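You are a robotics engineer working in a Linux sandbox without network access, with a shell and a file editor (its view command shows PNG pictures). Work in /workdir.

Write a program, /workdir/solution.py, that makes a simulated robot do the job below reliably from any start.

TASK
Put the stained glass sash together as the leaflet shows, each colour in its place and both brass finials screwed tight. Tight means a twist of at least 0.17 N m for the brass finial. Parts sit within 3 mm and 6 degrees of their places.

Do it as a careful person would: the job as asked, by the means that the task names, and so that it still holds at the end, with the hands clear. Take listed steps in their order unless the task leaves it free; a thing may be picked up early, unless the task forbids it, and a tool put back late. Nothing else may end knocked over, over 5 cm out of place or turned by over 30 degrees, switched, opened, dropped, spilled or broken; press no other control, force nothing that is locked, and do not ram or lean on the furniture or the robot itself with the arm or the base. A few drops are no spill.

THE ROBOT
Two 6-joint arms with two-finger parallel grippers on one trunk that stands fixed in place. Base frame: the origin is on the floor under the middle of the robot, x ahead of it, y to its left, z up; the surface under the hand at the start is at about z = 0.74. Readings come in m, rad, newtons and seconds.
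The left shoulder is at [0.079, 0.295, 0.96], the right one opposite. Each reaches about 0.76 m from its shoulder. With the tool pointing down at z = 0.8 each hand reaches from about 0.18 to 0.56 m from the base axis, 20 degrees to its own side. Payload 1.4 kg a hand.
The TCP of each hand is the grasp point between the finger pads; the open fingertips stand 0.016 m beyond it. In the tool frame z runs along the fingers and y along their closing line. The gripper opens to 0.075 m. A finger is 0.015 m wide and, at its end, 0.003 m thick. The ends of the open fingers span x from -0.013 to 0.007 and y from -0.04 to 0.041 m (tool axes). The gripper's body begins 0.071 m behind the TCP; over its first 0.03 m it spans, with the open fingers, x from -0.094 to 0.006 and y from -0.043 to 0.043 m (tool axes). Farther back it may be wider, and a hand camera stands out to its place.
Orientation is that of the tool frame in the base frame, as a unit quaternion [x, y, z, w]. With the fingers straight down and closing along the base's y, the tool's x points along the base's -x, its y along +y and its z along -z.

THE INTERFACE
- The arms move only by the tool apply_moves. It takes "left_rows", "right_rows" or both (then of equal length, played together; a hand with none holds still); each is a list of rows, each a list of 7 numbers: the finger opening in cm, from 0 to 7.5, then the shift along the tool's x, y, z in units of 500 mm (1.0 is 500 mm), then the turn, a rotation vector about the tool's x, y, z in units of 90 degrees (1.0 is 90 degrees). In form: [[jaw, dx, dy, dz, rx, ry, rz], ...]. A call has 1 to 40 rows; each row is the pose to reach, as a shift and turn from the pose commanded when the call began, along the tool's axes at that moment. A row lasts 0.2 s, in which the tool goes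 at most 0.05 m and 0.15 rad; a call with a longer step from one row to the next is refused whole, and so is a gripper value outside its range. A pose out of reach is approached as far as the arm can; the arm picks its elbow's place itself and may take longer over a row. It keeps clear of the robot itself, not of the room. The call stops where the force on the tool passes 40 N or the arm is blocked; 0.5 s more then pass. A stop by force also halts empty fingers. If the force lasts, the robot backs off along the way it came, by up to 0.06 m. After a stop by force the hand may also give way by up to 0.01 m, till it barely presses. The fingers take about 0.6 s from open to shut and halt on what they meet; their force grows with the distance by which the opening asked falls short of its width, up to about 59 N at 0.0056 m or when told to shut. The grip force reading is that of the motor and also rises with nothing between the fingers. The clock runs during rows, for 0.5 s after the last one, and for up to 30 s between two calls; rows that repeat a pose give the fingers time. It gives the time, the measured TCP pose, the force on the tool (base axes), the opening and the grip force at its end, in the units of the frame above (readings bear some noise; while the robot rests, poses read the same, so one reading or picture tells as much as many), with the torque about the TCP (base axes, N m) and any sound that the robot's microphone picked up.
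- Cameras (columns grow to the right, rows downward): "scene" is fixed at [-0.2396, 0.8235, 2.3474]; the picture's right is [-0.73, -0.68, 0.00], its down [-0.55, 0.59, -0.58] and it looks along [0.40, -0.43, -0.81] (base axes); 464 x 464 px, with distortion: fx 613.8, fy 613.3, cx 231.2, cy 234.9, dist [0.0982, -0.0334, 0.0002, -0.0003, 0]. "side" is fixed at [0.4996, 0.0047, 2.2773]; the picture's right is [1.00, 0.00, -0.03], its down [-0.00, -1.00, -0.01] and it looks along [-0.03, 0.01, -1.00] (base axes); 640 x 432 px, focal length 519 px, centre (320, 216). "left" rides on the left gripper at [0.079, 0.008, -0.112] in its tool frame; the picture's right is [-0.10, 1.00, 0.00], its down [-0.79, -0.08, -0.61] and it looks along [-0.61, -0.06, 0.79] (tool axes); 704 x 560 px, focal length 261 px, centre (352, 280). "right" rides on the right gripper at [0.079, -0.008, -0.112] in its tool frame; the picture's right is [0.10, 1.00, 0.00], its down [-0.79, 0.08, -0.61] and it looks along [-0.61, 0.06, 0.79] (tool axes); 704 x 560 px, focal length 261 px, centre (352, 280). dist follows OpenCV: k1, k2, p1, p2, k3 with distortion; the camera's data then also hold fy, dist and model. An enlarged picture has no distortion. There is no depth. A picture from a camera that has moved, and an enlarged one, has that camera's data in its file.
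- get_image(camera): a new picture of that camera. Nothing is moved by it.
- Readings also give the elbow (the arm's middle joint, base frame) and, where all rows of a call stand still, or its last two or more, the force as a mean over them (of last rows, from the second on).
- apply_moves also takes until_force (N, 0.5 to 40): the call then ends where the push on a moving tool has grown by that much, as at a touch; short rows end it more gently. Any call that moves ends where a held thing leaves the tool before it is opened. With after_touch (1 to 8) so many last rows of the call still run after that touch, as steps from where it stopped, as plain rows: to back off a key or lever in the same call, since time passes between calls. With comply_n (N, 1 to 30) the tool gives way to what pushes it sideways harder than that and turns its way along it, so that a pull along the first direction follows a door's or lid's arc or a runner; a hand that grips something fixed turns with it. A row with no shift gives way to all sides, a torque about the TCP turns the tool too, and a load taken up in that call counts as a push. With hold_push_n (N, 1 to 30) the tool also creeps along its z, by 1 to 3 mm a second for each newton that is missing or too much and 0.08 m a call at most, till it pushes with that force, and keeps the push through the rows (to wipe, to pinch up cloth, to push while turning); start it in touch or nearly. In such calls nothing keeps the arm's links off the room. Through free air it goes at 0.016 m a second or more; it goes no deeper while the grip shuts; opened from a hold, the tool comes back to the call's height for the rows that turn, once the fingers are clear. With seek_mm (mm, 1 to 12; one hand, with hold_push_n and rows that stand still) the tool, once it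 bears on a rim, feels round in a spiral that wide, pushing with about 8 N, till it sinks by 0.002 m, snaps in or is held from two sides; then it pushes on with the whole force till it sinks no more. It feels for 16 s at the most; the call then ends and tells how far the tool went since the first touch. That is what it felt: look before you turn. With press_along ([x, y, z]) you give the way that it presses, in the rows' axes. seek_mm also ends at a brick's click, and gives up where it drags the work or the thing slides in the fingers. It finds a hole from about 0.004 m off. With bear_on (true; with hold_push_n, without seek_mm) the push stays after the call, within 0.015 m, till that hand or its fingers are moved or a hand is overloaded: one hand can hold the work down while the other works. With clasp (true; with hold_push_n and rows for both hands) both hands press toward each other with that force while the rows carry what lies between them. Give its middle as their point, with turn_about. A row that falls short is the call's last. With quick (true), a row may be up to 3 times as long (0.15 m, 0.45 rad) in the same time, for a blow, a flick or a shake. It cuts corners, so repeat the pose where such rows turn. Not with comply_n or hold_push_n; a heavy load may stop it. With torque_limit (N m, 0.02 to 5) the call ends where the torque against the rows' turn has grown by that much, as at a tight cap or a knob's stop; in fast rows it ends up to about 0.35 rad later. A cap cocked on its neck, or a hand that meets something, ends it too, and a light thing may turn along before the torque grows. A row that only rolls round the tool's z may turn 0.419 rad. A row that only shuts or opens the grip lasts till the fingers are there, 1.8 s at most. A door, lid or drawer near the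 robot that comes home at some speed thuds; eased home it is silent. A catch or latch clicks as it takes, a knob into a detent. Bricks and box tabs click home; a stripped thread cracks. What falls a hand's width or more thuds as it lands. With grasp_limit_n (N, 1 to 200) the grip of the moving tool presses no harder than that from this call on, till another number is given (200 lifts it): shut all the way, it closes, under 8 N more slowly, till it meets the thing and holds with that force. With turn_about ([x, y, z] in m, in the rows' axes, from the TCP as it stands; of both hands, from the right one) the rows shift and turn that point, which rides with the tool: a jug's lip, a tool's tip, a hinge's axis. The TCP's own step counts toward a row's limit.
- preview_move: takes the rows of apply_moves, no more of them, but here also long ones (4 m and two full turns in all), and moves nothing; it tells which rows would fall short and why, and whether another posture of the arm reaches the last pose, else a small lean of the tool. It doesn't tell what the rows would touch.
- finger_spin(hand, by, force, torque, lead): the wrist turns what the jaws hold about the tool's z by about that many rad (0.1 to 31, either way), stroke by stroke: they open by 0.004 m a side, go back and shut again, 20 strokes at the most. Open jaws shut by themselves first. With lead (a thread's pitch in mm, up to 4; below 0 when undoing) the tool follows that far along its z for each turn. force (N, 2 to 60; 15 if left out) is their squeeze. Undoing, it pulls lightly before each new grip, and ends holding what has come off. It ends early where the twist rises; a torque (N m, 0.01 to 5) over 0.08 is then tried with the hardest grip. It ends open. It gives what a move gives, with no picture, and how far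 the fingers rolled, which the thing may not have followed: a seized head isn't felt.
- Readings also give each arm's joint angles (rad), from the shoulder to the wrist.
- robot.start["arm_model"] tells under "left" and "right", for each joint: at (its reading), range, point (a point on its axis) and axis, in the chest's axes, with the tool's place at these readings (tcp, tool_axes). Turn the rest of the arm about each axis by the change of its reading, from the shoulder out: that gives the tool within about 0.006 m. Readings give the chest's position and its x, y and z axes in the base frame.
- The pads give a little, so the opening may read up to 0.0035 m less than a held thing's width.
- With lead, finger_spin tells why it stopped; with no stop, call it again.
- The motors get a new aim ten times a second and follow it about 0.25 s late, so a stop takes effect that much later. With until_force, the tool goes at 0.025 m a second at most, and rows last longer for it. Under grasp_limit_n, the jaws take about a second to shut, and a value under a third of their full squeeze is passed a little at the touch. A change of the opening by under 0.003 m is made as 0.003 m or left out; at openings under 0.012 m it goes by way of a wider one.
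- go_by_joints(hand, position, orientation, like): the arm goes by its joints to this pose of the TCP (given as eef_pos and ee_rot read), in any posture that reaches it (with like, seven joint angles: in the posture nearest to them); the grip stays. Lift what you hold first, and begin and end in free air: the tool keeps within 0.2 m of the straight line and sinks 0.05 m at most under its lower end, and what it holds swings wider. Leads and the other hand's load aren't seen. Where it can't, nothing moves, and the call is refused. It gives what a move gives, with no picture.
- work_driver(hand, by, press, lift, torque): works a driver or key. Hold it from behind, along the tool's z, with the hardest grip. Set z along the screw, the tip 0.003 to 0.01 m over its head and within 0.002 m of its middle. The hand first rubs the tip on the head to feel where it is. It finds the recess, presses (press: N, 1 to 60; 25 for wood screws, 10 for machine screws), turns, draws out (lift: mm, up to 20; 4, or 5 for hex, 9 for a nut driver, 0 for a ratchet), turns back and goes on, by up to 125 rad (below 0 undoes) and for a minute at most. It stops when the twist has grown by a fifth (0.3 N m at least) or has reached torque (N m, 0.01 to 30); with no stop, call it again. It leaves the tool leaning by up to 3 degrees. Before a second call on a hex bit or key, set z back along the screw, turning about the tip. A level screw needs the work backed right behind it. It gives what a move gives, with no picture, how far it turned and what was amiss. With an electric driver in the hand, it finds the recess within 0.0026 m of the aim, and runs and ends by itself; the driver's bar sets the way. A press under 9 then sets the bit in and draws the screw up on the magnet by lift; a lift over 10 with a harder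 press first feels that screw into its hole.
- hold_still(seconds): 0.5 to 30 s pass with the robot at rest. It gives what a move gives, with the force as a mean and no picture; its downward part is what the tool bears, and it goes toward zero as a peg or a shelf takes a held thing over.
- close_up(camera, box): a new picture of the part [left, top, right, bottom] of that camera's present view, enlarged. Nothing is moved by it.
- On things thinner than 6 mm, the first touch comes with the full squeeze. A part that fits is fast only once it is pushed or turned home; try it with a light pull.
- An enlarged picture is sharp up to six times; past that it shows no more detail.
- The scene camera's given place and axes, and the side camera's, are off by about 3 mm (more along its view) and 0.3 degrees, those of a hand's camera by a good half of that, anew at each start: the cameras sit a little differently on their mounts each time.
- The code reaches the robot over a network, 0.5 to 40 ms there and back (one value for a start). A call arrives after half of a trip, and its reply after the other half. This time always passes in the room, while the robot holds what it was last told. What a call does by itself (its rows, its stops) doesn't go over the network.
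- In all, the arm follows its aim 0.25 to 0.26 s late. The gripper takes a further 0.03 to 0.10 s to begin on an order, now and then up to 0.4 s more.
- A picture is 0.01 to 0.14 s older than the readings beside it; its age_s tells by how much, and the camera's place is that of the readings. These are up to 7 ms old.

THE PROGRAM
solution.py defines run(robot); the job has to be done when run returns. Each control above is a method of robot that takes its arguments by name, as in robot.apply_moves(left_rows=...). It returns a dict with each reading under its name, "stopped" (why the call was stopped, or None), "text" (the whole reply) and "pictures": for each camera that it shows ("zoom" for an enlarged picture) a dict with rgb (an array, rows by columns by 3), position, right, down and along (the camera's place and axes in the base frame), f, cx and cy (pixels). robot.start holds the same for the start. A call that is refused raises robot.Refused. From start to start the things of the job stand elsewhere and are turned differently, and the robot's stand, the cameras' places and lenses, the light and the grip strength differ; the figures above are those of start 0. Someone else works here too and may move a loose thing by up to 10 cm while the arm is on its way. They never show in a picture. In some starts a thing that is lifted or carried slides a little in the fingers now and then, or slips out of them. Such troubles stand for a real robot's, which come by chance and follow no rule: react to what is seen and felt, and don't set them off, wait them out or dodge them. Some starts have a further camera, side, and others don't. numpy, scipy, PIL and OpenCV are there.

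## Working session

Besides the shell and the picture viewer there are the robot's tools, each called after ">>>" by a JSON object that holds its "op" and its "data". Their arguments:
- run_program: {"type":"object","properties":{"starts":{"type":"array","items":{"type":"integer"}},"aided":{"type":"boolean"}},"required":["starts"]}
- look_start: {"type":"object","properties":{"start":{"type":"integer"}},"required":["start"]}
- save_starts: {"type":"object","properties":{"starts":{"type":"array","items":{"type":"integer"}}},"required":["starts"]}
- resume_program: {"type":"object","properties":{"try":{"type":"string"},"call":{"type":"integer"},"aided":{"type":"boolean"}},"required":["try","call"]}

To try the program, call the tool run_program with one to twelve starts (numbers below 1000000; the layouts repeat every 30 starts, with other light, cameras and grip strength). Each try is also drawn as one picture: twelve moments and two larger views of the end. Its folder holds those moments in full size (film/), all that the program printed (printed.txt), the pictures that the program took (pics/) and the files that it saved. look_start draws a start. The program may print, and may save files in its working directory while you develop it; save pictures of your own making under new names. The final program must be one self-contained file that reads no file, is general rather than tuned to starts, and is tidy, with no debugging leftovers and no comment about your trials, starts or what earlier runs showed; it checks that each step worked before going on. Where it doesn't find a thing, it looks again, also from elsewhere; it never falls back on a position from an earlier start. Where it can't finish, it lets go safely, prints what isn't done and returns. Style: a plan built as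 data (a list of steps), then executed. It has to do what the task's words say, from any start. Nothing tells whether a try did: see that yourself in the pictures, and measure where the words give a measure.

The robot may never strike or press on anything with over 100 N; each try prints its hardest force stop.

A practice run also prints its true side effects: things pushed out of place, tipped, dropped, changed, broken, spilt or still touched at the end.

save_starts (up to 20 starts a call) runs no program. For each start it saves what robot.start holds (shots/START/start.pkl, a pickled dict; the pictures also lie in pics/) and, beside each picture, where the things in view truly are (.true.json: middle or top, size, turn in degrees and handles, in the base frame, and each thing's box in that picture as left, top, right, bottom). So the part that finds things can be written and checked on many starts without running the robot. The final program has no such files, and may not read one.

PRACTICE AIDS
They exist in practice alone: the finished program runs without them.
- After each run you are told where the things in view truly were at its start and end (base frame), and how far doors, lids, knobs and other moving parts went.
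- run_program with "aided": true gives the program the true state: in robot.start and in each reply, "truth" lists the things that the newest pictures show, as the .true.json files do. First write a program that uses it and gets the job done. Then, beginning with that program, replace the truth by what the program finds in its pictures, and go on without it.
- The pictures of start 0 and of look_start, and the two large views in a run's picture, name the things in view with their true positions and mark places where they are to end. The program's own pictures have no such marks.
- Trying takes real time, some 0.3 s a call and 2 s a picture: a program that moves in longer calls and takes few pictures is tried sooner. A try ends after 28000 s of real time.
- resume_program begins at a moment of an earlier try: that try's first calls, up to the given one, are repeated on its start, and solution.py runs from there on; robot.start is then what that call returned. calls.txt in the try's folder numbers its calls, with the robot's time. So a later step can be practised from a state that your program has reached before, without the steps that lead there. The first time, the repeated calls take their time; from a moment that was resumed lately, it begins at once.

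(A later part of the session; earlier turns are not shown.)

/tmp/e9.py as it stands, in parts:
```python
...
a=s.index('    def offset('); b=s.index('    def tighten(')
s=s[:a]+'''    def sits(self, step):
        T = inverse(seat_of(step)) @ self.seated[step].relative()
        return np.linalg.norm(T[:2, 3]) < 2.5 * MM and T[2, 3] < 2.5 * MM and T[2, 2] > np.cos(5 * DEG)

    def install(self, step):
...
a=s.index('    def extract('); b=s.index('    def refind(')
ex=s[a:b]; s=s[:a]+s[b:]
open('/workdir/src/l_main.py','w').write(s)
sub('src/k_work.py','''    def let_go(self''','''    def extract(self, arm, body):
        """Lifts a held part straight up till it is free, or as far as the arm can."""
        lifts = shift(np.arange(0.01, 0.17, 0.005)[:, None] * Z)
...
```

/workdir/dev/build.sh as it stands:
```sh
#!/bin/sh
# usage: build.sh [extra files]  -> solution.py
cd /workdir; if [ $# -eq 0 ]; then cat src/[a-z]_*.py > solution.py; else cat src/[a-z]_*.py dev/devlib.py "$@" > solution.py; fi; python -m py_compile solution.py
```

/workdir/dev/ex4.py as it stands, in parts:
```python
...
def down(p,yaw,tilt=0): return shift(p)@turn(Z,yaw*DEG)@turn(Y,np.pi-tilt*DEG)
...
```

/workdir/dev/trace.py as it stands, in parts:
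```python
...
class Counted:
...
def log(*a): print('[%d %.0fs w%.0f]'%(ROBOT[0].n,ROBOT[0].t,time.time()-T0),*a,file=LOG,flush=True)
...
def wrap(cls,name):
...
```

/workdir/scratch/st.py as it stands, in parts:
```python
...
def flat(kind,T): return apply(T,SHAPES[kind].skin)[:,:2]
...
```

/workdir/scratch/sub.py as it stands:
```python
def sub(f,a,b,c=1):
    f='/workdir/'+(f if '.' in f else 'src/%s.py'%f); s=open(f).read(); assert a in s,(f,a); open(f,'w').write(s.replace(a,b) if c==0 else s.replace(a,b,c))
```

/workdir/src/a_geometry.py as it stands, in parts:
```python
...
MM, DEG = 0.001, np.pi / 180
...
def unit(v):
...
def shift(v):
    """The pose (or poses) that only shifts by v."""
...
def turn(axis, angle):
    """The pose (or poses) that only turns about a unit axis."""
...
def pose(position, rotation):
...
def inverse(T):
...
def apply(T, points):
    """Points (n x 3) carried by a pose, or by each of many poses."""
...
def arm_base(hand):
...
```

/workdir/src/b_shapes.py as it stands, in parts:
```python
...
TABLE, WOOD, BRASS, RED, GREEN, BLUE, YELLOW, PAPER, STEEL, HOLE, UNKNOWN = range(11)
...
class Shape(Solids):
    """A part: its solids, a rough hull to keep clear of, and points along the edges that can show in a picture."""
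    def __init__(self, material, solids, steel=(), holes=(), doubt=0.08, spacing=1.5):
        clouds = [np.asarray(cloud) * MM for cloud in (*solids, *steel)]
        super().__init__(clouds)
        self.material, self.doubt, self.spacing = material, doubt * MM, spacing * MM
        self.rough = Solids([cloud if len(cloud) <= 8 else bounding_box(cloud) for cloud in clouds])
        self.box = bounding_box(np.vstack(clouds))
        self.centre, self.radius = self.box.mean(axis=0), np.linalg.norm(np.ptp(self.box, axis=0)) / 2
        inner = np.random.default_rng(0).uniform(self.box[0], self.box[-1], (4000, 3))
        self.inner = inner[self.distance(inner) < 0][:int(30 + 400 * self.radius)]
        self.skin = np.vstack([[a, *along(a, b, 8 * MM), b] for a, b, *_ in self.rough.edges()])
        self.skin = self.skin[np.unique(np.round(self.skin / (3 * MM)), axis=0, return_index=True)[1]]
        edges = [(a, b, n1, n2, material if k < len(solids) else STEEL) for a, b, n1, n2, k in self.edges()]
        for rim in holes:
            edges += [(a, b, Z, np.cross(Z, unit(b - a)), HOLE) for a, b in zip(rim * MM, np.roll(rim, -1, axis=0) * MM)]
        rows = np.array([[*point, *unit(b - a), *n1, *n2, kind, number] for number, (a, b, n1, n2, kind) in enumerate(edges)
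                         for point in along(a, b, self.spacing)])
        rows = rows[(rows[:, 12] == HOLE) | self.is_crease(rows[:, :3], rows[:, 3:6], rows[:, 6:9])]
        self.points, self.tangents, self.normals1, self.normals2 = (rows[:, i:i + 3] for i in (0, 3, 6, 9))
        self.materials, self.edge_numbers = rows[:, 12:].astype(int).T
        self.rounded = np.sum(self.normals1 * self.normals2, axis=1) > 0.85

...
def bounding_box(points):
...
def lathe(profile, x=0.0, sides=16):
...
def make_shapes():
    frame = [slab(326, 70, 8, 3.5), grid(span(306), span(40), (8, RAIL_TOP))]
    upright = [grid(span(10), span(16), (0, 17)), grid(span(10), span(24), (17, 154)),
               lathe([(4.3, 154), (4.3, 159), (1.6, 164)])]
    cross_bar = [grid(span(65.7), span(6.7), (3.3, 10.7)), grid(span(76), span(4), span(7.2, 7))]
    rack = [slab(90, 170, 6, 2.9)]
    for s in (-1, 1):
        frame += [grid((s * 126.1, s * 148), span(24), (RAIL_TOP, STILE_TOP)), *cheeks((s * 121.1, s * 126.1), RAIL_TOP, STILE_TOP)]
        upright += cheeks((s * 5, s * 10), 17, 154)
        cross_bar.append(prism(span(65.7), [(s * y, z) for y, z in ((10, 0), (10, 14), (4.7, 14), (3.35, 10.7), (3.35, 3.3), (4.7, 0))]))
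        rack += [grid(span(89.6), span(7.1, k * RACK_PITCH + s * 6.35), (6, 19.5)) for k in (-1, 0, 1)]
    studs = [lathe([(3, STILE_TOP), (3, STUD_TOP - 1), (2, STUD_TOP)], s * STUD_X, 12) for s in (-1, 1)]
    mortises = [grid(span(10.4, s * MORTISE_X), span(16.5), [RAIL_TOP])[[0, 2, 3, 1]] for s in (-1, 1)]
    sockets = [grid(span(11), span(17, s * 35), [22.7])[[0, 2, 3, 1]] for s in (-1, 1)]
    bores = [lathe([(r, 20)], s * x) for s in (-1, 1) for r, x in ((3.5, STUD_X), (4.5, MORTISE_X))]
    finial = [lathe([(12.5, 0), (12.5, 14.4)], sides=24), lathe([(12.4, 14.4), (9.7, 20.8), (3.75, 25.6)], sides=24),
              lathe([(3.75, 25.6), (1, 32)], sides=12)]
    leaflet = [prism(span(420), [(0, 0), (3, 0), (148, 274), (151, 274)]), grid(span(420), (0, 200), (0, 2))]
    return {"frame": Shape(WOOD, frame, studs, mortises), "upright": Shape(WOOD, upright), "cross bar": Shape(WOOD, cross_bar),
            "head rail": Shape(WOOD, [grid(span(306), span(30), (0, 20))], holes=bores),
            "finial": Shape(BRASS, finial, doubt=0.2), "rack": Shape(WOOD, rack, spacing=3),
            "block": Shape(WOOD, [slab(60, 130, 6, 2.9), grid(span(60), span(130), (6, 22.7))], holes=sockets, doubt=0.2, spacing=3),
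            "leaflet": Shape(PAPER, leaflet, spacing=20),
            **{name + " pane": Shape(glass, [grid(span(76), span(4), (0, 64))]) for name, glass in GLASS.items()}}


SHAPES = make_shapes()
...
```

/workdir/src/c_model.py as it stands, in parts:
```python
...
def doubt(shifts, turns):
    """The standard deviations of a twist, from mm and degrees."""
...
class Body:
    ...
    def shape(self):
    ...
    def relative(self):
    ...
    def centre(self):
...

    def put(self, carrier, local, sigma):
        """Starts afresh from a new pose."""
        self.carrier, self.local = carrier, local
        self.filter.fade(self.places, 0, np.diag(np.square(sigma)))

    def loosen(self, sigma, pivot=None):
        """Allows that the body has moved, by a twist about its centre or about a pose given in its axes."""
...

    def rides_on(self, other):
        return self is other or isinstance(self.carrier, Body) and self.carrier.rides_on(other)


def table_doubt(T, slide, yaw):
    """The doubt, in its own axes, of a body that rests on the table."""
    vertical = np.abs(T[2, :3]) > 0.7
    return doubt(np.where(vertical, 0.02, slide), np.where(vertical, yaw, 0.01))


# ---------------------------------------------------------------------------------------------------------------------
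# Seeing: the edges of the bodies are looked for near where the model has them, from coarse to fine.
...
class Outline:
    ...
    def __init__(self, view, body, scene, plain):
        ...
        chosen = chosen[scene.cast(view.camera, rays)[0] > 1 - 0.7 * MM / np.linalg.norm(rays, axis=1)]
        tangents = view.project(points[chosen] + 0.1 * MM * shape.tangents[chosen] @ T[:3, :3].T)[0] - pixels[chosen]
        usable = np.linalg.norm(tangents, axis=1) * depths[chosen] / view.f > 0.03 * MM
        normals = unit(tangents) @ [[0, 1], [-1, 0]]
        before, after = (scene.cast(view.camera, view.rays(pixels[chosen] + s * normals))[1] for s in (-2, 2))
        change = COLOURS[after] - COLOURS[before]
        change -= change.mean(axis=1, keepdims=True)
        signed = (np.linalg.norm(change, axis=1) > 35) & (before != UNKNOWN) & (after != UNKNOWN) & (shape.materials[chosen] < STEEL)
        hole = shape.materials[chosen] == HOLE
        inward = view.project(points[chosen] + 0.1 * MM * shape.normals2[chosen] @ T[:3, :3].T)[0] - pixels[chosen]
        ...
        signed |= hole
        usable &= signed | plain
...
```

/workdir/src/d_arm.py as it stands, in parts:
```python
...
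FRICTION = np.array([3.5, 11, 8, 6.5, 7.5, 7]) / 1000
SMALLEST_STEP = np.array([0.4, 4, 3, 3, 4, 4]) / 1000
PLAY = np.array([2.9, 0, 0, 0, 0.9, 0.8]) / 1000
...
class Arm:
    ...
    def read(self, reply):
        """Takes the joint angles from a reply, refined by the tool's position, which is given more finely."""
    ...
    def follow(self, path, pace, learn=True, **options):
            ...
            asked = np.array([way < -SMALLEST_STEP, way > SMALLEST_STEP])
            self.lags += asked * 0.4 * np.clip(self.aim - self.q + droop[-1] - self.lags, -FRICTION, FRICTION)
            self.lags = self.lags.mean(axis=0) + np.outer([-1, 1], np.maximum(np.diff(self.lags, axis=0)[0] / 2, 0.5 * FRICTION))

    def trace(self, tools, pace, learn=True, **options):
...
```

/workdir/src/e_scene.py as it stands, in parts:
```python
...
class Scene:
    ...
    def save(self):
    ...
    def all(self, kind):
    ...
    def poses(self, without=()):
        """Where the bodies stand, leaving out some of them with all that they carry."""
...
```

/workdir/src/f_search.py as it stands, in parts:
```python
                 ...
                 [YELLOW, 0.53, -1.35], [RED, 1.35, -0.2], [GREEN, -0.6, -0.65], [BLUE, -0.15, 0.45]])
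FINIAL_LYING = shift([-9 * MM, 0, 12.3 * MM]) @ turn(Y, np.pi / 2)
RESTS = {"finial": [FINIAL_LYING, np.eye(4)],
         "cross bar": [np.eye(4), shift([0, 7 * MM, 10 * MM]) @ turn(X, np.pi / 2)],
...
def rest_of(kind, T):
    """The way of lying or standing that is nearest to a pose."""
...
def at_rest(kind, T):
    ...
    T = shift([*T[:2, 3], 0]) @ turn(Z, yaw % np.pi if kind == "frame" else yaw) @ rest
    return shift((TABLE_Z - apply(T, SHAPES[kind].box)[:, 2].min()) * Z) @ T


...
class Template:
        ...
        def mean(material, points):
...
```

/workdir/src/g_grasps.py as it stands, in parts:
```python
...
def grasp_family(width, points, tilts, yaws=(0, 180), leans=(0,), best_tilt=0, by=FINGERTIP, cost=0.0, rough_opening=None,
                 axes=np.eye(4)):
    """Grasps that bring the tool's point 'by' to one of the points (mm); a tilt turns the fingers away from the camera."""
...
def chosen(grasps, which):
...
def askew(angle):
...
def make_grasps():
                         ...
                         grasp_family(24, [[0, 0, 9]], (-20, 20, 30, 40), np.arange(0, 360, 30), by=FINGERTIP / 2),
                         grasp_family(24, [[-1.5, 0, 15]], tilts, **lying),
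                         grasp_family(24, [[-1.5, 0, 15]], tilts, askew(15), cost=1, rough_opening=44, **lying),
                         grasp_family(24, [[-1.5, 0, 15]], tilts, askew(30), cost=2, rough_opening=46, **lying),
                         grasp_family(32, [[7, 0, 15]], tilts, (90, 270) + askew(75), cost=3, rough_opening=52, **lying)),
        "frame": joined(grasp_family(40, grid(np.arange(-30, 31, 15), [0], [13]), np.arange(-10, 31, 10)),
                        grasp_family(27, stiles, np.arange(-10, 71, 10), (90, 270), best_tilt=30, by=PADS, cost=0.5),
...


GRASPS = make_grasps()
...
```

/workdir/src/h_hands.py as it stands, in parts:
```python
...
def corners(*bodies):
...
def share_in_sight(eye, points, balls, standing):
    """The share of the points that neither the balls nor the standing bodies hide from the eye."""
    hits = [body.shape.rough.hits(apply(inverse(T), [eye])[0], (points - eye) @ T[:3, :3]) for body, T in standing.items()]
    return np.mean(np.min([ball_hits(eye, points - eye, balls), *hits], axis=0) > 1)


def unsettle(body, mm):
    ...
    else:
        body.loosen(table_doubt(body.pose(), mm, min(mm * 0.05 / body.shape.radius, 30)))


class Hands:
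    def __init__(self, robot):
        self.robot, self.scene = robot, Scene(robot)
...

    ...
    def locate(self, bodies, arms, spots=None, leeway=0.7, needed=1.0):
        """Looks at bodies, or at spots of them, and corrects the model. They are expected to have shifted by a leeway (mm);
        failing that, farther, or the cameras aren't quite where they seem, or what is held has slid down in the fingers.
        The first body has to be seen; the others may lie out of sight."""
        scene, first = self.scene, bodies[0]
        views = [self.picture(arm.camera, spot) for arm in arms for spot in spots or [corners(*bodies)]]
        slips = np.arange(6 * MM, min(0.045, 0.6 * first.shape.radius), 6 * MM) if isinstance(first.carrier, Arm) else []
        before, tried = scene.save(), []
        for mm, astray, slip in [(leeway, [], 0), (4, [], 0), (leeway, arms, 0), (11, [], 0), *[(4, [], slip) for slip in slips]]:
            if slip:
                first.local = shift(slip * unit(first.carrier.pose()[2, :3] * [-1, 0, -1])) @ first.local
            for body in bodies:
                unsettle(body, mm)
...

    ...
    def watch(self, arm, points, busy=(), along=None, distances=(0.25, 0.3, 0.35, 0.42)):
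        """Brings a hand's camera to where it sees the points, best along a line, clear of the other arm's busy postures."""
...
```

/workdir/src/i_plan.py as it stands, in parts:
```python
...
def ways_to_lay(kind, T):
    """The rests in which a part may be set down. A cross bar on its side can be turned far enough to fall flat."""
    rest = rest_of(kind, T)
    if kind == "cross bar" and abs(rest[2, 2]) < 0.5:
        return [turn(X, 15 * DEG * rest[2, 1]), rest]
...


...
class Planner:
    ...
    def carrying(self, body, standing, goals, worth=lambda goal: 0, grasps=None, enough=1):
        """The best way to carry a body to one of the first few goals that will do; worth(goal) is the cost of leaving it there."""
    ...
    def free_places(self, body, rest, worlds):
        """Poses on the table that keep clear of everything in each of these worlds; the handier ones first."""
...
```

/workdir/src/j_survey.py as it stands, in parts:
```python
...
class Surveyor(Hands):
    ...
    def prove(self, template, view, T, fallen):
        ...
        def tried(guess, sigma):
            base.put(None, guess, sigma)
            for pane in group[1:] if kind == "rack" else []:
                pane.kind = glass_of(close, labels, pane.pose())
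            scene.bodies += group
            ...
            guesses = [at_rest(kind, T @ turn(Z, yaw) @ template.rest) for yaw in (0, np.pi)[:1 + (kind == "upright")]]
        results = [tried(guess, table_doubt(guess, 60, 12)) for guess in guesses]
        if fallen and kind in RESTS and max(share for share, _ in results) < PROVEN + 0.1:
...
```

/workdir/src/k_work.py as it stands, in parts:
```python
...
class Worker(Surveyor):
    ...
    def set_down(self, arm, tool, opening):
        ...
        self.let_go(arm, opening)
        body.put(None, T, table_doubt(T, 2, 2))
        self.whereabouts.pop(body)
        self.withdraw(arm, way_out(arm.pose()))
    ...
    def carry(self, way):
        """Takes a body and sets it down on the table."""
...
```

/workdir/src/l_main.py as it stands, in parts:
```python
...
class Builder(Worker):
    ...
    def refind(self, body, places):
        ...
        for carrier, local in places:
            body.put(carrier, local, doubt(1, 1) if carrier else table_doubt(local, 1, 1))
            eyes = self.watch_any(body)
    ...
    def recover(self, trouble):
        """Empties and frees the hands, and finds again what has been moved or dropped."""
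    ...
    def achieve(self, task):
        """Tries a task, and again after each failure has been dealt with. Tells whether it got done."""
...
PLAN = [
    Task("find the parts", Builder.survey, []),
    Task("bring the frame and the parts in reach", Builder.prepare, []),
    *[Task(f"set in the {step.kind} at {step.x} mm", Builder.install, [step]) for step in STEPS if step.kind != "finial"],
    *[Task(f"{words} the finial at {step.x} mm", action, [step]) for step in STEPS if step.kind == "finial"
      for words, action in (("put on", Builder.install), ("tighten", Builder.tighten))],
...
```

```bash
cd /workdir; grep -n 'table_doubt' src/*.py dev/mock.py dev/trace.py dev/drop.py scratch/st.py scratch/r1.py | cut -c1-150; cat > /tmp/e1.py <<'E'
exec(open('/workdir/scratch/sub.py').read())
# lags
sub('d_arm','''            self.lags += asked * 0.4 * np.clip(self.aim - self.q + droop[-1] - self.lags, -FRICTION, FRICTION)
            self.lags = self.lags.mean(axis=0) + np.outer([-1, 1], np.maximum(np.diff(self.lags, axis=0)[0] / 2, 0.5 * FRICTION))
''','''            lags = self.lags + asked * 0.4 * np.clip(self.aim - self.q + droop[-1] - self.lags, -FRICTION, FRICTION)
            lags = np.clip(lags, -MOST_LAG, MOST_LAG)
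            self.lags = lags.mean(axis=0) + np.outer([-1, 1], np.maximum((lags[1] - lags[0]) / 2, 0.5 * FRICTION))
''')
sub('d_arm','SMALLEST_STEP =','MOST_LAG = np.array([16, 30, 22, 20, 18, 17]) / 1000\nSMALLEST_STEP =')
# watch
sub('h_hands','''    """The share of the points that neither the balls nor the standing bodies hide from the eye."""
    hits = [body.shape.rough.hits(apply(inverse(T), [eye])[0], (points - eye) @ T[:3, :3]) for body, T in standing.items()]
''','''    """The share of the points that neither the balls nor, from some way off, the standing bodies hide from the eye."""
    rays = points - eye - 0.05 * unit(points - eye)
    hits = [body.shape.rough.hits(apply(inverse(T), [eye])[0], rays @ T[:3, :3]) for body, T in standing.items()]
''')
# holes on any face
sub('b_shapes','''            edges += [(a, b, Z, np.cross(Z, unit(b - a)), HOLE) for a, b in zip(rim * MM, np.roll(rim, -1, axis=0) * MM)]''',
'''            face = unit(np.cross(rim[1] - rim[0], rim[2] - rim[1]))
            edges += [(a, b, face, np.cross(face, unit(b - a)), HOLE) for a, b in zip(rim * MM, np.roll(rim, -1, axis=0) * MM)]''')
sub('b_shapes','Shape(BRASS, finial, doubt=0.2)','Shape(BRASS, finial, holes=[lathe([(4.2, 0)])[::-1]], doubt=0.2)')
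sub('b_shapes','''        self.box = bounding_box(np.vstack(clouds))''','''        self.vertices = np.vstack(clouds)
        self.box = bounding_box(self.vertices)''')
sub('c_model','hole = shape.materials[chosen] == HOLE','hole = (shape.materials[chosen] == HOLE) & (shape.material == WOOD)')
# table doubt
sub('c_model','''    def rides_on(self, other):''','''    def jog(self, slide, yaw):
        """Allows that the body has slid and turned on the table, by about so many mm and degrees."""
        self.loosen(doubt([slide, slide, 0.02], [0.01, 0.01, yaw]), inverse(self.pose()) @ shift(self.centre()))

    def rides_on(self, other):''')
sub('c_model','''def table_doubt(T, slide, yaw):
    """The doubt, in its own axes, of a body that rests on the table."""
    vertical = np.abs(T[2, :3]) > 0.7
    return doubt(np.where(vertical, 0.02, slide), np.where(vertical, yaw, 0.01))


''','')
sub('c_model','def put(self, carrier, local, sigma):','def put(self, carrier, local, sigma=np.zeros(6)):')
sub('h_hands','body.loosen(table_doubt(body.pose(), mm, min(mm * 0.05 / body.shape.radius, 30)))','body.jog(mm, min(mm * 0.05 / body.shape.radius, 30))')
sub('k_work','''        body.put(None, T, table_doubt(T, 2, 2))
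''','''        body.put(None, T)
        body.jog(2, 2)
''')
sub('l_main','body.put(carrier, local, doubt(1, 1) if carrier else table_doubt(local, 1, 1))','body.put(carrier, local, doubt(1, 1) * bool(carrier))')
sub('j_survey','''            base.put(None, guess, sigma)
''','''            base.put(None, guess, sigma)
            base.jog(60, 12)
''')
sub('j_survey','tried(guess, table_doubt(guess, 60, 12))','tried(guess, doubt(0, 0))')
# rests
sub('f_search','''FINIAL_LYING = shift([-9 * MM, 0, 12.3 * MM]) @ turn(Y, np.pi / 2)
RESTS = {"finial": [FINIAL_LYING, np.eye(4)],''','''FINIAL_LYING = shift([-7.5 * MM, 0, 12.3 * MM]) @ turn(Y, np.pi / 2)
FINIAL_NOSE_DOWN = shift([-6.9 * MM, 0, 17 * MM]) @ turn(Y, 113 * DEG)
RESTS = {"finial": [FINIAL_LYING, FINIAL_NOSE_DOWN, np.eye(4)],''')
sub('f_search','apply(T, SHAPES[kind].box)[:, 2].min()','apply(T, SHAPES[kind].vertices)[:, 2].min()')
sub('g_grasps','''                         grasp_family(24, [[-1.5, 0, 15]], tilts, **lying),
                         grasp_family(24, [[-1.5, 0, 15]], tilts, askew(15), cost=1, rough_opening=44, **lying),
                         grasp_family(24, [[-1.5, 0, 15]], tilts, askew(30), cost=2, rough_opening=46, **lying),
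                         grasp_family(32, [[7, 0, 15]], tilts, (90, 270) + askew(75), cost=3, rough_opening=52, **lying)),
''','''                         grasp_family(24, [[0, 0, 15]], tilts, **lying),
                         grasp_family(24, [[0, 0, 17]], tilts[::2], leans=(-22, -11, 11, 22), rough_opening=36, **lying),
                         grasp_family(24, [[0, 0, 15]], tilts, askew(15), cost=1, rough_opening=44, **lying),
                         grasp_family(24, [[0, 0, 16]], tilts[6::2], askew(20), (-12, 12), cost=1, rough_opening=44, **lying),
                         grasp_family(24, [[0, 0, 15]], tilts, askew(30), cost=2, rough_opening=46, **lying),
                         grasp_family(32, [[8.5, 0, 15]], tilts, (90, 270), cost=3, rough_opening=52, **lying)),
''')
sub('i_plan','''    """The rests in which a part may be set down. A cross bar on its side can be turned far enough to fall flat."""
    rest = rest_of(kind, T)
''','''    """How a part may be set down. A cross bar on its side can be turned far enough to fall flat; a lying finial is let go
    with its nose a little up, so that it doesn't tip."""
    rest = rest_of(kind, T)
    if kind == "finial" and rest[2, 2] < 0.5:
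        return [turn(Y, -8 * DEG) @ FINIAL_LYING, FINIAL_LYING, rest][:2 + (rest[2, 2] < -0.1)]
''')
E
python /tmp/e1.py; cat scratch/st.py | head -60; cat scratch/sts.sh; grep -n 'finial' dev/mock.py | head
```

```text
src/c_model.py:72:def table_doubt(T, slide, yaw):
src/h_hands.py:34:        body.loosen(table_doubt(body.pose(), mm, min(mm * 0.05 / body.shape.radius, 30)))
src/j_survey.py:71:        results = [tried(guess, table_doubt(guess, 60, 12)) for guess in guesses]
src/k_work.py:130:        body.put(None, T, table_doubt(T, 2, 2))
src/l_main.py:114:            body.put(carrier, local, doubt(1, 1) if carrier else table_doubt(local, 1, 1))
scratch/st.py:42:        b.put(None,T,table_doubt(T,1,1)); s.whereabouts.pop(b); arm.burden=[]; arm.grip(.03); log('DROPPED',b,xy(T),T[2,:3]); raise T
# st.py mode seeds : planner stress test in the mock. mode: r (real layout seed%30) | s (synthetic), + d (drop small) p (drop pane) u (drop upright)
import sys; MODE,SEEDS=sys.argv[1],sys.argv[2:]; sys.argv=sys.argv[:1]
exec(open('/workdir/scratch/r1.py').read()); os.makedirs('/workdir/scratch/st',exist_ok=True)
CAL=np.load('/workdir/scratch/calib.npy'); LAY=[]
for n in range(30):
    sc=Scene(Stub(n)); from_truth(sc,things(n)); LAY.append(sc)
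def flat(kind,T): return apply(T,SHAPES[kind].skin)[:,:2]
def reach(T): return min(np.linalg.norm(T[:2,3]-arm_base(h)[:2]) for h in SIDE)
def survey(s):
    rg=np.random.default_rng(SEED); sc=s.scene; from_truth(sc,things(SEED%30))
    if 's' in MODE:
        loose=sorted([b for b in sc.bodies if not b.carrier],key=lambda b:['frame','rack','block','head rail','cross bar','finial'].index(b.kind))
        while True:
            placed=[]
            for b in loose:
                for _ in range(60):
                    c=[o for o in LAY[rg.integers(30)].all(b.kind) if b.kind!='rack' or o.pose()[1,3]*b.pose()[1,3]>0]; T=c[rg.integers(len(c))].pose()
                    small=b.kind in('cross bar','finial'); T=shift([*T[:2,3]+rg.normal(0,.02 if small else .008,2),0])@turn(Z,rg.uniform(-3.2,3.2) if small else rg.normal(0,.06))@shift([*-T[:2,3],0])@T
                    p=flat(b.kind,T)
                    if reach(T)<.69 and p[:,0].min()>.21 and all(cdist(p,o).min()>.018 and (b.kind=='frame' or np.linalg.norm(p.mean(0)-o.mean(0))>.05) for o in placed): placed.append(p); b.local=T; break
                else: break
            else: break
    for a,c in zip(s.arms,CAL[rg.integers(len(CAL),size=2),[0,1]]): sc.filter.mean[a.places]=c
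    sc.table=ConvexHull(grid((.19,1.0),(-.68,.68))).equations
    s.missing=[]; s.frame=s.planner.frame=sc.all('frame')[0]
    for a in s.arms: s.travel(a,REST)
    s.rg=rg; s.todrop=None
    if 'd' in MODE: s.todrop=(rg.choice(['finial','cross bar','head rail']),rg.integers(2))
    if 'p' in MODE: s.todrop=('pane',rg.integers(6))
    if 'u' in MODE: s.todrop=('upright',rg.integers(2))
PLAN[0]=PLAN[0]._replace(action=survey)
@wrap(Hands,'travel')
def _(old,s,arm,goal,**k):
    b=s.scene.held(arm); q0=arm.q; old(s,arm,goal,**k)
    if b and getattr(s,'todrop',None) and s.todrop[0] in b.kind:
        if s.todrop[1]: s.todrop=(s.todrop[0],s.todrop[1]-1); return
        s.todrop=None; rg=s.rg; rests=RESTS[b.kind]; st=s.scene.poses([b])
        for i in range(500):
            P=(arm.links(q0+rg.uniform(0,.8)*(arm.q-q0))[6]@b.relative())[:2,3]+rg.normal(0,.02+i*3e-4,2)
            T=at_rest(b.kind,shift([*P,0])@turn(Z,rg.uniform(-3.2,3.2))@rests[rg.integers(len(rests)) if rg.uniform()<.6 else 0])
            if gaps(apply(T,b.shape.skin)[None],0,st)[0]>.001 and flat(b.kind,T)[:,0].min()>.2: break
        b.put(None,T,table_doubt(T,1,1)); s.whereabouts.pop(b); arm.burden=[]; arm.grip(.03); log('DROPPED',b,xy(T),T[2,:3]); raise Trouble('dropped '+b.kind)
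def dump(obj,name):
    if name.startswith('fail'): Pk(open('/workdir/scratch/st/%s%d_fail%d.pkl'%(MODE,SEED,len(NOTES)),'wb')).dump(obj)
    elif obj.done==1: Pk(open('/workdir/scratch/st/%s%d_start.pkl'%(MODE,SEED),'wb')).dump(obj)
ATTEMPTS=4; _p=_print
for SEED in (s for a in SEEDS for s in (range(*map(int,a.split(':'))) if ':' in a else [int(a)])):
    LOG=open('/workdir/scratch/st/%s%d.log'%(MODE,SEED),'w'); m=Mock(SEED%30); NOTES.clear(); t=time.process_time(); _print=lambda *a,**k: k and _p(*a,**k); run(m)
    _p(MODE,SEED,'OK' if BUILDER[0].done==len(PLAN) else 'FAIL@%d'%BUILDER[0].done,m.calls,'%.0fs'%(time.process_time()-t),[n.split(':',1)[-1][:45] for n in NOTES[:3]],flush=True)
cat $* | sort -k1,1 -k2,2n | awk '$3!="OK" || ($6!="[]" && !($6~/dropped/ && $0!~/,/)) {print; next} {n++; t+=$5} END {print n" clean, mean cpu",t/(n+1e-9)}' | cut -c1-190 | tail -25
```

```bash
cd /workdir; cat > /tmp/e2.py <<'E'
exec(open('/workdir/scratch/sub.py').read())
sub('h_hands','''class Hands:
''','''def other_poses(body):
    """How else a body may be where it was, each way with its doubt: slid down in the fingers, stuck higher up in its holder,
    or, if it is a lying finial, resting another way."""
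    local, radius, centre = body.relative(), body.shape.radius, shift(body.shape.centre)
    if isinstance(body.carrier, Arm):
        down = unit(body.carrier.pose()[2, :3] * [-1, 0, -1])
        return [(shift(slip * down) @ local, doubt(0.3, 0.3)) for slip in np.arange(6 * MM, min(0.045, 0.6 * radius), 6 * MM)]
    if body.carrier:
        slants = centre @ turn(Y, np.array([0, -20, 20][:3 if body.kind == "cross bar" else 1]) * DEG) @ inverse(centre)
        return [(shift(rise * Z) @ local @ slant, doubt([0.7, 0.3, 4], [0.7, 0.3 / radius, 0.5]))
                for rise in np.arange(8, 41, 8) * MM for slant in slants]
    if body.kind == "finial" and local[2, 2] < 0.5:
        flat = local @ inverse(rest_of("finial", local))
        return [(T, doubt(0, 0)) for rest in RESTS["finial"][:2] for T in flat @ turn(Z, [0, np.pi]) @ rest if not np.allclose(T, local, atol=0.05)]
    return []


class Hands:
''')
sub('h_hands','''        failing that, farther, or the cameras aren't quite where they seem, or what is held has slid down in the fingers.
''','''        failing that, farther, or the cameras aren't quite where they seem, or the first body has taken another pose.
''')
sub('h_hands','''        slips = np.arange(6 * MM, min(0.045, 0.6 * first.shape.radius), 6 * MM) if isinstance(first.carrier, Arm) else []
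        before, tried = scene.save(), []
        for mm, astray, slip in [(leeway, [], 0), (4, [], 0), (leeway, arms, 0), (11, [], 0), *[(4, [], slip) for slip in slips]]:
            if slip:
                first.local = shift(slip * unit(first.carrier.pose()[2, :3] * [-1, 0, -1])) @ first.local
''','''        before, tried = scene.save(), []
        for mm, astray, other in [(leeway, [], ()), (4, [], ()), (leeway, arms, ()), (11, [], ()), *[(4, [], way) for way in other_poses(first)]]:
            if other:
                first.put(first.carrier, *other)
''')
E
python /tmp/e2.py; sed -i 's/b.put(None,T,table_doubt(T,1,1))/b.put(None,T); b.jog(1,1)/' scratch/st.py; cat >> dev/devlib.py <<'E'
def table_doubt(T, slide, yaw):
    vertical = np.abs(T[2, :3]) > 0.7
    return doubt(np.where(vertical, 0.02, slide), np.where(vertical, yaw, 0.01))
E
cat > dev/ex15.py <<'E'
TAG=['']
@wrap(Hands,'locate')
def _(old,s,bodies,arms,*a,**k):
    global SAVE_OVERLAYS
    SAVE_OVERLAYS=bodies[0].kind=='finial'
    try: return old(s,bodies,arms,*a,**k)
    finally: log('   finial z',bodies[0].pose()[:3,2],TAG[0])
def looks(W,f):
    axis=unit(f.pose()[:3,2]*[1,1,0]); arms=sorted(W.arms,key=lambda a:np.linalg.norm(arm_base(a.hand)-f.centre()))
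    for along_,ds in ((axis,(0.13,0.17,0.22)),(np.cross(axis,Z),(0.15,0.2,0.3)),(unit(axis+Z),(0.13,0.17,0.22)),(unit(axis-Z),(0.13,0.17,0.22))):
        try:
            eyes=W.watch(arms[0],corners(f),along=along_,distances=ds)
            if eyes: W.locate([f],eyes,leeway=1)
        except Trouble as e: log('##',e)
def run(robot):
    ROBOT[0]=robot=Counted(robot); W=Builder(robot); W.done=0
    W.achieve(PLAN[0]); G=GRASPS['finial']; P=W.planner
    lean=np.abs((FINIAL_LYING@G.poses)[:,2,1])>0.1
    for f in W.scene.all('finial'):
        TAG[0]='first'; looks(W,f)
        for tag,gs,rests in (('leaned',chosen(G,lean),None),('tip',chosen(G,~G.rough),[FINIAL_NOSE_DOWN]),('untip',G,None)):
            try:
                now=W.scene.poses(); way=None
                for g in (gs,G):
                    for rest in rests or ways_to_lay('finial',now[f]):
                        way=way or P.carrying(f,now,P.free_places(f,rest,[now]),grasps=g)
                if not way: log('## no way',tag); continue
                TAG[0]=tag; log('## DO',tag,'goal nose',way.goal[2,2]); W.carry(way)
                if tag=='tip': TAG[0]='tipped'; looks(W,f)
            except Trouble as e:
                log('## trouble',e)
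                try: W.recover(e)
                except Trouble as e: log('## trouble2',e); return
    log('END')
E
sh dev/build.sh dev/trace.py dev/ex15.py
```

```text
(no output)
```

>>> {"op": "run_program", "data": {"starts": [207,135,197,183,190,191,169,205]}}

```text
start 207: the program ran to its end; ended at 301 s after 154 calls; force stops 0; side effects: none; picture: runs/031_start207/film.png
truly, at the start (base frame, m): sash frame middle [0.616, 0.167, 0.837], turned -14.0 degrees; upright bar middle [0.439, 0.519, 0.828], turned -82.0 degrees; upright bar middle [0.508, 0.529, 0.828], turned -82.0 degrees; blue pane middle [0.359, 0.369, 0.778], turned -81.0 degrees; red pane middle [0.557, -0.209, 0.778], turned -92.0 degrees; blue pane middle [0.437, -0.205, 0.778], turned -92.0 degrees; yellow pane middle [0.497, -0.207, 0.778], turned -92.0 degrees; green pane middle [0.477, 0.387, 0.778], turned -81.0 degrees; yellow pane middle [0.418, 0.378, 0.778], turned -81.0 degrees; cross bar middle [0.533, 0.003, 0.747], turned -153.0 degrees; cross bar middle [0.347, 0.253, 0.747], turned 164.0 degrees; cross bar middle [0.43, 0.033, 0.747], turned 169.0 degrees; head rail middle [0.332, 0.039, 0.75], turned -93.0 degrees; brass finial middle [0.565, 0.414, 0.752], turned 85.0 degrees; brass finial middle [0.686, -0.042, 0.752], turned -60.0 degrees; pane rack middle [0.418, 0.378, 0.75], turned -81.0 degrees
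truly, at the end (base frame, m): sash frame middle [0.616, 0.167, 0.837], turned -14.0 degrees; upright bar middle [0.439, 0.519, 0.828], turned -82.0 degrees; upright bar middle [0.508, 0.529, 0.828], turned -82.0 degrees; blue pane middle [0.359, 0.369, 0.778], turned -81.0 degrees; red pane middle [0.557, -0.209, 0.778], turned -92.0 degrees; blue pane middle [0.437, -0.205, 0.778], turned -92.0 degrees; yellow pane middle [0.497, -0.207, 0.778], turned -92.0 degrees; green pane middle [0.477, 0.387, 0.778], turned -81.0 degrees; yellow pane middle [0.418, 0.378, 0.778], turned -81.0 degrees; cross bar middle [0.533, 0.003, 0.747], turned -153.0 degrees; cross bar middle [0.347, 0.253, 0.747], turned 164.0 degrees; cross bar middle [0.43, 0.033, 0.747], turned 169.0 degrees; head rail middle [0.332, 0.039, 0.75], turned -93.0 degrees; brass finial middle [0.428, -0.078, 0.752], turned 91.0 degrees; brass finial middle [0.414, -0.312, 0.751], turned 105.0 degrees; pane rack middle [0.497, -0.207, 0.75], turned -92.0 degrees

start 135: the program ran to its end; ended at 352 s after 172 calls; force stops 0; side effects: none; picture: runs/031_start135/film.png
truly, at the start (base frame, m): sash frame middle [0.661, 0.074, 0.837], turned -166.0 degrees; upright bar middle [0.51, 0.373, 0.828], turned -120.0 degrees; upright bar middle [0.571, 0.338, 0.828], turned -120.0 degrees; blue pane middle [0.471, 0.23, 0.778], turned -99.0 degrees; red pane middle [0.595, -0.309, 0.778], turned -112.0 degrees; blue pane middle [0.484, -0.265, 0.778], turned -112.0 degrees; yellow pane middle [0.54, -0.287, 0.778], turned -112.0 degrees; green pane middle [0.589, 0.212, 0.778], turned -99.0 degrees; yellow pane middle [0.53, 0.221, 0.778], turned -99.0 degrees; cross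 bar middle [0.479, -0.158, 0.747], turned 133.0 degrees; cross bar middle [0.346, 0.173, 0.747], turned 62.0 degrees; cross bar middle [0.714, -0.057, 0.747], turned -91.0 degrees; head rail middle [0.336, -0.041, 0.75], turned -96.0 degrees; brass finial middle [0.393, 0.271, 0.752], turned 111.0 degrees; brass finial middle [0.548, -0.13, 0.752], turned -109.0 degrees; mullion block middle [0.541, 0.356, 0.751], turned -120.0 degrees
truly, at the end (base frame, m): sash frame middle [0.661, 0.074, 0.837], turned -166.0 degrees; upright bar middle [0.51, 0.373, 0.828], turned -120.0 degrees; upright bar middle [0.571, 0.338, 0.828], turned -120.0 degrees; blue pane middle [0.471, 0.23, 0.778], turned -99.0 degrees; red pane middle [0.595, -0.309, 0.778], turned -112.0 degrees; blue pane middle [0.484, -0.265, 0.778], turned -112.0 degrees; yellow pane middle [0.54, -0.287, 0.778], turned -112.0 degrees; green pane middle [0.589, 0.212, 0.778], turned -99.0 degrees; yellow pane middle [0.53, 0.221, 0.778], turned -99.0 degrees; cross bar middle [0.479, -0.158, 0.747], turned 133.0 degrees; cross bar middle [0.346, 0.173, 0.747], turned 62.0 degrees; cross bar middle [0.714, -0.057, 0.747], turned -91.0 degrees; head rail middle [0.336, -0.041, 0.75], turned -96.0 degrees; brass finial middle [0.445, 0.125, 0.752], turned 145.0 degrees; brass finial middle [0.43, -0.065, 0.751], turned 2.0 degrees; pane rack middle [0.53, 0.221, 0.75], turned -99.0 degrees

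start 197: the program ran to its end; ended at 270 s after 114 calls; force stops 0; side effects: none; picture: runs/031_start197/film.png
truly, at the start (base frame, m): sash frame middle [0.48, 0.0, 0.837], turned -90.0 degrees; upright bar middle [0.279, 0.266, 0.828], turned -60.0 degrees; upright bar middle [0.339, 0.302, 0.828], turned -60.0 degrees; blue pane middle [0.435, 0.281, 0.778], turned -105.0 degrees; red pane middle [0.416, -0.267, 0.778], turned -77.0 degrees; blue pane middle [0.299, -0.295, 0.778], turned -77.0 degrees; yellow pane middle [0.358, -0.281, 0.778], turned -77.0 degrees; green pane middle [0.551, 0.25, 0.778], turned -105.0 degrees; yellow pane middle [0.493, 0.266, 0.778], turned -105.0 degrees; cross bar middle [0.41, -0.016, 0.747], turned 77.0 degrees; cross bar middle [0.555, -0.099, 0.747], turned 89.0 degrees; cross bar middle [0.547, 0.011, 0.747], turned 92.0 degrees; head rail middle [0.311, -0.038, 0.75], turned 86.0 degrees; brass finial middle [0.665, 0.017, 0.752], turned -167.0 degrees; brass finial middle [0.401, -0.176, 0.752], turned -130.0 degrees; pane rack middle [0.358, -0.281, 0.75], turned -77.0 degrees
truly, at the end (base frame, m): sash frame middle [0.48, 0.0, 0.837], turned -90.0 degrees; upright bar middle [0.279, 0.266, 0.828], turned -60.0 degrees; upright bar middle [0.339, 0.302, 0.828], turned -60.0 degrees; blue pane middle [0.435, 0.281, 0.778], turned -105.0 degrees; red pane middle [0.416, -0.267, 0.778], turned -77.0 degrees; blue pane middle [0.299, -0.295, 0.778], turned -77.0 degrees; yellow pane middle [0.358, -0.281, 0.778], turned -77.0 degrees; green pane middle [0.551, 0.25, 0.778], turned -105.0 degrees; yellow pane middle [0.493, 0.266, 0.778], turned -105.0 degrees; cross bar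 middle [0.41, -0.016, 0.747], turned 77.0 degrees; cross bar middle [0.555, -0.099, 0.747], turned 89.0 degrees; cross bar middle [0.547, 0.011, 0.747], turned 92.0 degrees; head rail middle [0.311, -0.038, 0.75], turned 86.0 degrees; brass finial middle [0.665, 0.017, 0.752], turned -167.0 degrees; brass finial middle [0.371, 0.179, 0.751], turned 162.0 degrees; pane rack middle [0.493, 0.266, 0.75], turned -105.0 degrees

start 183: the program ran to its end; ended at 347 s after 164 calls; force stops 0; side effects: none; picture: runs/031_start183/film.png
truly, at the start (base frame, m): sash frame middle [0.593, 0.056, 0.837], turned -24.0 degrees; upright bar middle [0.382, 0.425, 0.828], turned -100.0 degrees; upright bar middle [0.451, 0.413, 0.828], turned -100.0 degrees; blue pane middle [0.324, 0.286, 0.778], turned -88.0 degrees; red pane middle [0.395, -0.246, 0.778], turned -89.0 degrees; blue pane middle [0.275, -0.249, 0.778], turned -89.0 degrees; yellow pane middle [0.335, -0.248, 0.778], turned -89.0 degrees; green pane middle [0.444, 0.29, 0.778], turned -88.0 degrees; yellow pane middle [0.384, 0.288, 0.778], turned -88.0 degrees; cross bar middle [0.221, 0.352, 0.747], turned -152.0 degrees; cross bar middle [0.51, -0.121, 0.747], turned -116.0 degrees; cross bar middle [0.326, -0.388, 0.747], turned -176.0 degrees; head rail middle [0.294, 0.086, 0.75], turned 133.0 degrees; brass finial middle [0.292, 0.384, 0.752], turned 97.0 degrees; brass finial middle [0.483, -0.203, 0.752], turned -133.0 degrees; pane rack middle [0.384, 0.288, 0.75], turned -88.0 degrees
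truly, at the end (base frame, m): sash frame middle [0.593, 0.056, 0.837], turned -24.0 degrees; upright bar middle [0.382, 0.425, 0.828], turned -100.0 degrees; upright bar middle [0.451, 0.413, 0.828], turned -100.0 degrees; blue pane middle [0.324, 0.286, 0.778], turned -88.0 degrees; red pane middle [0.395, -0.246, 0.778], turned -89.0 degrees; blue pane middle [0.275, -0.249, 0.778], turned -89.0 degrees; yellow pane middle [0.335, -0.248, 0.778], turned -89.0 degrees; green pane middle [0.444, 0.29, 0.778], turned -88.0 degrees; yellow pane middle [0.384, 0.288, 0.778], turned -88.0 degrees; cross bar middle [0.221, 0.352, 0.747], turned -152.0 degrees; cross bar middle [0.51, -0.121, 0.747], turned -116.0 degrees; cross bar middle [0.326, -0.388, 0.747], turned -176.0 degrees; head rail middle [0.294, 0.086, 0.75], turned 133.0 degrees; brass finial middle [0.39, -0.113, 0.751], turned 83.0 degrees; brass finial middle [0.29, -0.047, 0.751], turned -168.0 degrees; pane rack middle [0.335, -0.248, 0.75], turned -89.0 degrees

start 190: the program ran to its end; ended at 360 s after 176 calls; force stops 0; side effects: none; picture: runs/031_start190/film.png
truly, at the start (base frame, m): sash frame middle [0.686, -0.023, 0.837], turned 122.0 degrees; upright bar middle [0.427, 0.28, 0.828], turned -89.0 degrees; upright bar middle [0.497, 0.281, 0.828], turned -89.0 degrees; blue pane middle [0.572, 0.209, 0.778], turned -86.0 degrees; red pane middle [0.605, -0.332, 0.778], turned -61.0 degrees; blue pane middle [0.5, -0.389, 0.778], turned -61.0 degrees; yellow pane middle [0.552, -0.36, 0.778], turned -61.0 degrees; green pane middle [0.692, 0.218, 0.778], turned -86.0 degrees; yellow pane middle [0.632, 0.214, 0.778], turned -86.0 degrees; cross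 bar middle [0.533, 0.096, 0.747], turned -104.0 degrees; cross bar middle [0.441, 0.145, 0.747], turned -2.0 degrees; cross bar middle [0.357, -0.32, 0.747], turned -85.0 degrees; head rail middle [0.439, -0.05, 0.75], turned -97.0 degrees; brass finial middle [0.353, 0.316, 0.752], turned 177.0 degrees; brass finial middle [0.391, -0.429, 0.752], turned -134.0 degrees; mullion block middle [0.462, 0.281, 0.751], turned -89.0 degrees
truly, at the end (base frame, m): sash frame middle [0.686, -0.023, 0.837], turned 122.0 degrees; upright bar middle [0.427, 0.28, 0.828], turned -89.0 degrees; upright bar middle [0.497, 0.281, 0.828], turned -89.0 degrees; blue pane middle [0.572, 0.209, 0.778], turned -86.0 degrees; red pane middle [0.605, -0.332, 0.778], turned -61.0 degrees; blue pane middle [0.5, -0.389, 0.778], turned -61.0 degrees; yellow pane middle [0.552, -0.36, 0.778], turned -61.0 degrees; green pane middle [0.692, 0.218, 0.778], turned -86.0 degrees; yellow pane middle [0.632, 0.214, 0.778], turned -86.0 degrees; cross bar middle [0.533, 0.096, 0.747], turned -104.0 degrees; cross bar middle [0.441, 0.145, 0.747], turned -2.0 degrees; cross bar middle [0.357, -0.32, 0.747], turned -85.0 degrees; head rail middle [0.439, -0.05, 0.75], turned -97.0 degrees; brass finial middle [0.344, -0.031, 0.751], turned 49.0 degrees; brass finial middle [0.371, 0.053, 0.751], turned -11.0 degrees; mullion block middle [0.462, 0.281, 0.751], turned -89.0 degrees

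start 191: the program ran to its end; ended at 312 s after 155 calls; force stops 0; side effects: none; picture: runs/031_start191/film.png
truly, at the start (base frame, m): sash frame middle [0.492, -0.096, 0.837], turned -80.0 degrees; upright bar middle [0.344, 0.315, 0.828], turned -98.0 degrees; upright bar middle [0.413, 0.305, 0.828], turned -98.0 degrees; blue pane middle [0.491, 0.176, 0.778], turned -88.0 degrees; red pane middle [0.559, -0.406, 0.778], turned -86.0 degrees; blue pane middle [0.44, -0.415, 0.778], turned -86.0 degrees; yellow pane middle [0.5, -0.41, 0.778], turned -86.0 degrees; green pane middle [0.611, 0.181, 0.778], turned -88.0 degrees; yellow pane middle [0.551, 0.179, 0.778], turned -88.0 degrees; cross bar middle [0.695, -0.09, 0.747], turned -102.0 degrees; cross bar middle [0.386, 0.012, 0.747], turned 87.0 degrees; cross bar middle [0.613, -0.091, 0.747], turned -55.0 degrees; head rail middle [0.338, -0.36, 0.75], turned 76.0 degrees; brass finial middle [0.415, 0.149, 0.752], turned 135.0 degrees; brass finial middle [0.64, -0.268, 0.752], turned -73.0 degrees; mullion block middle [0.379, 0.31, 0.751], turned -98.0 degrees
truly, at the end (base frame, m): sash frame middle [0.492, -0.096, 0.837], turned -80.0 degrees; upright bar middle [0.344, 0.315, 0.828], turned -98.0 degrees; upright bar middle [0.413, 0.305, 0.828], turned -98.0 degrees; blue pane middle [0.491, 0.176, 0.778], turned -88.0 degrees; red pane middle [0.559, -0.406, 0.778], turned -86.0 degrees; blue pane middle [0.44, -0.415, 0.778], turned -86.0 degrees; yellow pane middle [0.5, -0.41, 0.778], turned -86.0 degrees; green pane middle [0.611, 0.181, 0.778], turned -88.0 degrees; yellow pane middle [0.551, 0.179, 0.778], turned -88.0 degrees; cross bar middle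 [0.695, -0.09, 0.747], turned -102.0 degrees; cross bar middle [0.386, 0.012, 0.747], turned 87.0 degrees; cross bar middle [0.613, -0.091, 0.747], turned -55.0 degrees; head rail middle [0.338, -0.36, 0.75], turned 76.0 degrees; brass finial middle [0.393, -0.116, 0.751], turned -10.0 degrees; brass finial middle [0.311, -0.014, 0.751], turned 57.0 degrees; pane rack middle [0.5, -0.41, 0.75], turned -86.0 degrees

start 169: the program ran to its end; ended at 327 s after 160 calls; force stops 0; side effects: none; picture: runs/031_start169/film.png
truly, at the start (base frame, m): sash frame middle [0.479, 0.014, 0.837], turned -93.0 degrees; upright bar middle [0.323, 0.304, 0.828], turned -57.0 degrees; upright bar middle [0.382, 0.341, 0.828], turned -57.0 degrees; blue pane middle [0.47, 0.246, 0.778], turned -82.0 degrees; red pane middle [0.551, -0.29, 0.778], turned -87.0 degrees; blue pane middle [0.431, -0.296, 0.778], turned -87.0 degrees; yellow pane middle [0.491, -0.293, 0.778], turned -87.0 degrees; green pane middle [0.589, 0.262, 0.778], turned -82.0 degrees; yellow pane middle [0.53, 0.254, 0.778], turned -82.0 degrees; cross bar middle [0.563, -0.152, 0.747], turned 92.0 degrees; cross bar middle [0.381, -0.046, 0.747], turned -82.0 degrees; cross bar middle [0.251, -0.019, 0.747], turned -90.0 degrees; head rail middle [0.319, 0.019, 0.75], turned -84.0 degrees; brass finial middle [0.619, 0.36, 0.752], turned 106.0 degrees; brass finial middle [0.363, -0.195, 0.752], turned -41.0 degrees; mullion block middle [0.352, 0.323, 0.751], turned -57.0 degrees
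truly, at the end (base frame, m): sash frame middle [0.479, 0.014, 0.837], turned -93.0 degrees; upright bar middle [0.323, 0.304, 0.828], turned -57.0 degrees; upright bar middle [0.382, 0.341, 0.828], turned -57.0 degrees; blue pane middle [0.47, 0.246, 0.778], turned -82.0 degrees; red pane middle [0.551, -0.29, 0.778], turned -87.0 degrees; blue pane middle [0.431, -0.296, 0.778], turned -87.0 degrees; yellow pane middle [0.491, -0.293, 0.778], turned -87.0 degrees; green pane middle [0.589, 0.262, 0.778], turned -82.0 degrees; yellow pane middle [0.53, 0.254, 0.778], turned -82.0 degrees; cross bar middle [0.563, -0.152, 0.747], turned 92.0 degrees; cross bar middle [0.381, -0.046, 0.747], turned -82.0 degrees; cross bar middle [0.251, -0.019, 0.747], turned -90.0 degrees; head rail middle [0.319, 0.019, 0.75], turned -84.0 degrees; brass finial middle [0.4, 0.48, 0.752], turned 14.0 degrees; brass finial middle [0.391, 0.167, 0.751], turned 15.0 degrees; mullion block middle [0.352, 0.323, 0.751], turned -57.0 degrees

start 205: the program ran to its end; ended at 329 s after 151 calls; force stops 0; side effects: none; picture: runs/031_start205/film.png
truly, at the start (base frame, m): sash frame middle [0.593, 0.028, 0.837], turned -67.0 degrees; upright bar middle [0.385, 0.441, 0.828], turned -106.0 degrees; upright bar middle [0.452, 0.422, 0.828], turned -106.0 degrees; blue pane middle [0.412, 0.313, 0.778], turned -93.0 degrees; red pane middle [0.57, -0.294, 0.778], turned -122.0 degrees; blue pane middle [0.468, -0.231, 0.778], turned -122.0 degrees; yellow pane middle [0.519, -0.262, 0.778], turned -122.0 degrees; green pane middle [0.532, 0.307, 0.778], turned -93.0 degrees; yellow pane middle [0.472, 0.31, 0.778], turned -93.0 degrees; cross bar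 middle [0.435, 0.11, 0.747], turned 0.0 degrees; cross bar middle [0.33, 0.192, 0.747], turned 3.0 degrees; cross bar middle [0.443, -0.093, 0.747], turned 79.0 degrees; head rail middle [0.318, -0.076, 0.75], turned -90.0 degrees; brass finial middle [0.646, 0.403, 0.752], turned 8.0 degrees; brass finial middle [0.384, -0.185, 0.752], turned -169.0 degrees; mullion block middle [0.418, 0.432, 0.751], turned -106.0 degrees
truly, at the end (base frame, m): sash frame middle [0.593, 0.028, 0.837], turned -67.0 degrees; upright bar middle [0.385, 0.441, 0.828], turned -106.0 degrees; upright bar middle [0.452, 0.422, 0.828], turned -106.0 degrees; blue pane middle [0.412, 0.313, 0.778], turned -93.0 degrees; red pane middle [0.57, -0.294, 0.778], turned -122.0 degrees; blue pane middle [0.468, -0.231, 0.778], turned -122.0 degrees; yellow pane middle [0.519, -0.262, 0.778], turned -122.0 degrees; green pane middle [0.532, 0.307, 0.778], turned -93.0 degrees; yellow pane middle [0.472, 0.31, 0.778], turned -93.0 degrees; cross bar middle [0.435, 0.11, 0.747], turned 0.0 degrees; cross bar middle [0.33, 0.192, 0.747], turned 3.0 degrees; cross bar middle [0.443, -0.093, 0.747], turned 79.0 degrees; head rail middle [0.318, -0.076, 0.75], turned -90.0 degrees; brass finial middle [0.442, -0.366, 0.752], turned 10.0 degrees; brass finial middle [0.385, -0.039, 0.752], turned 171.0 degrees; pane rack middle [0.519, -0.262, 0.75], turned -122.0 degrees
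```

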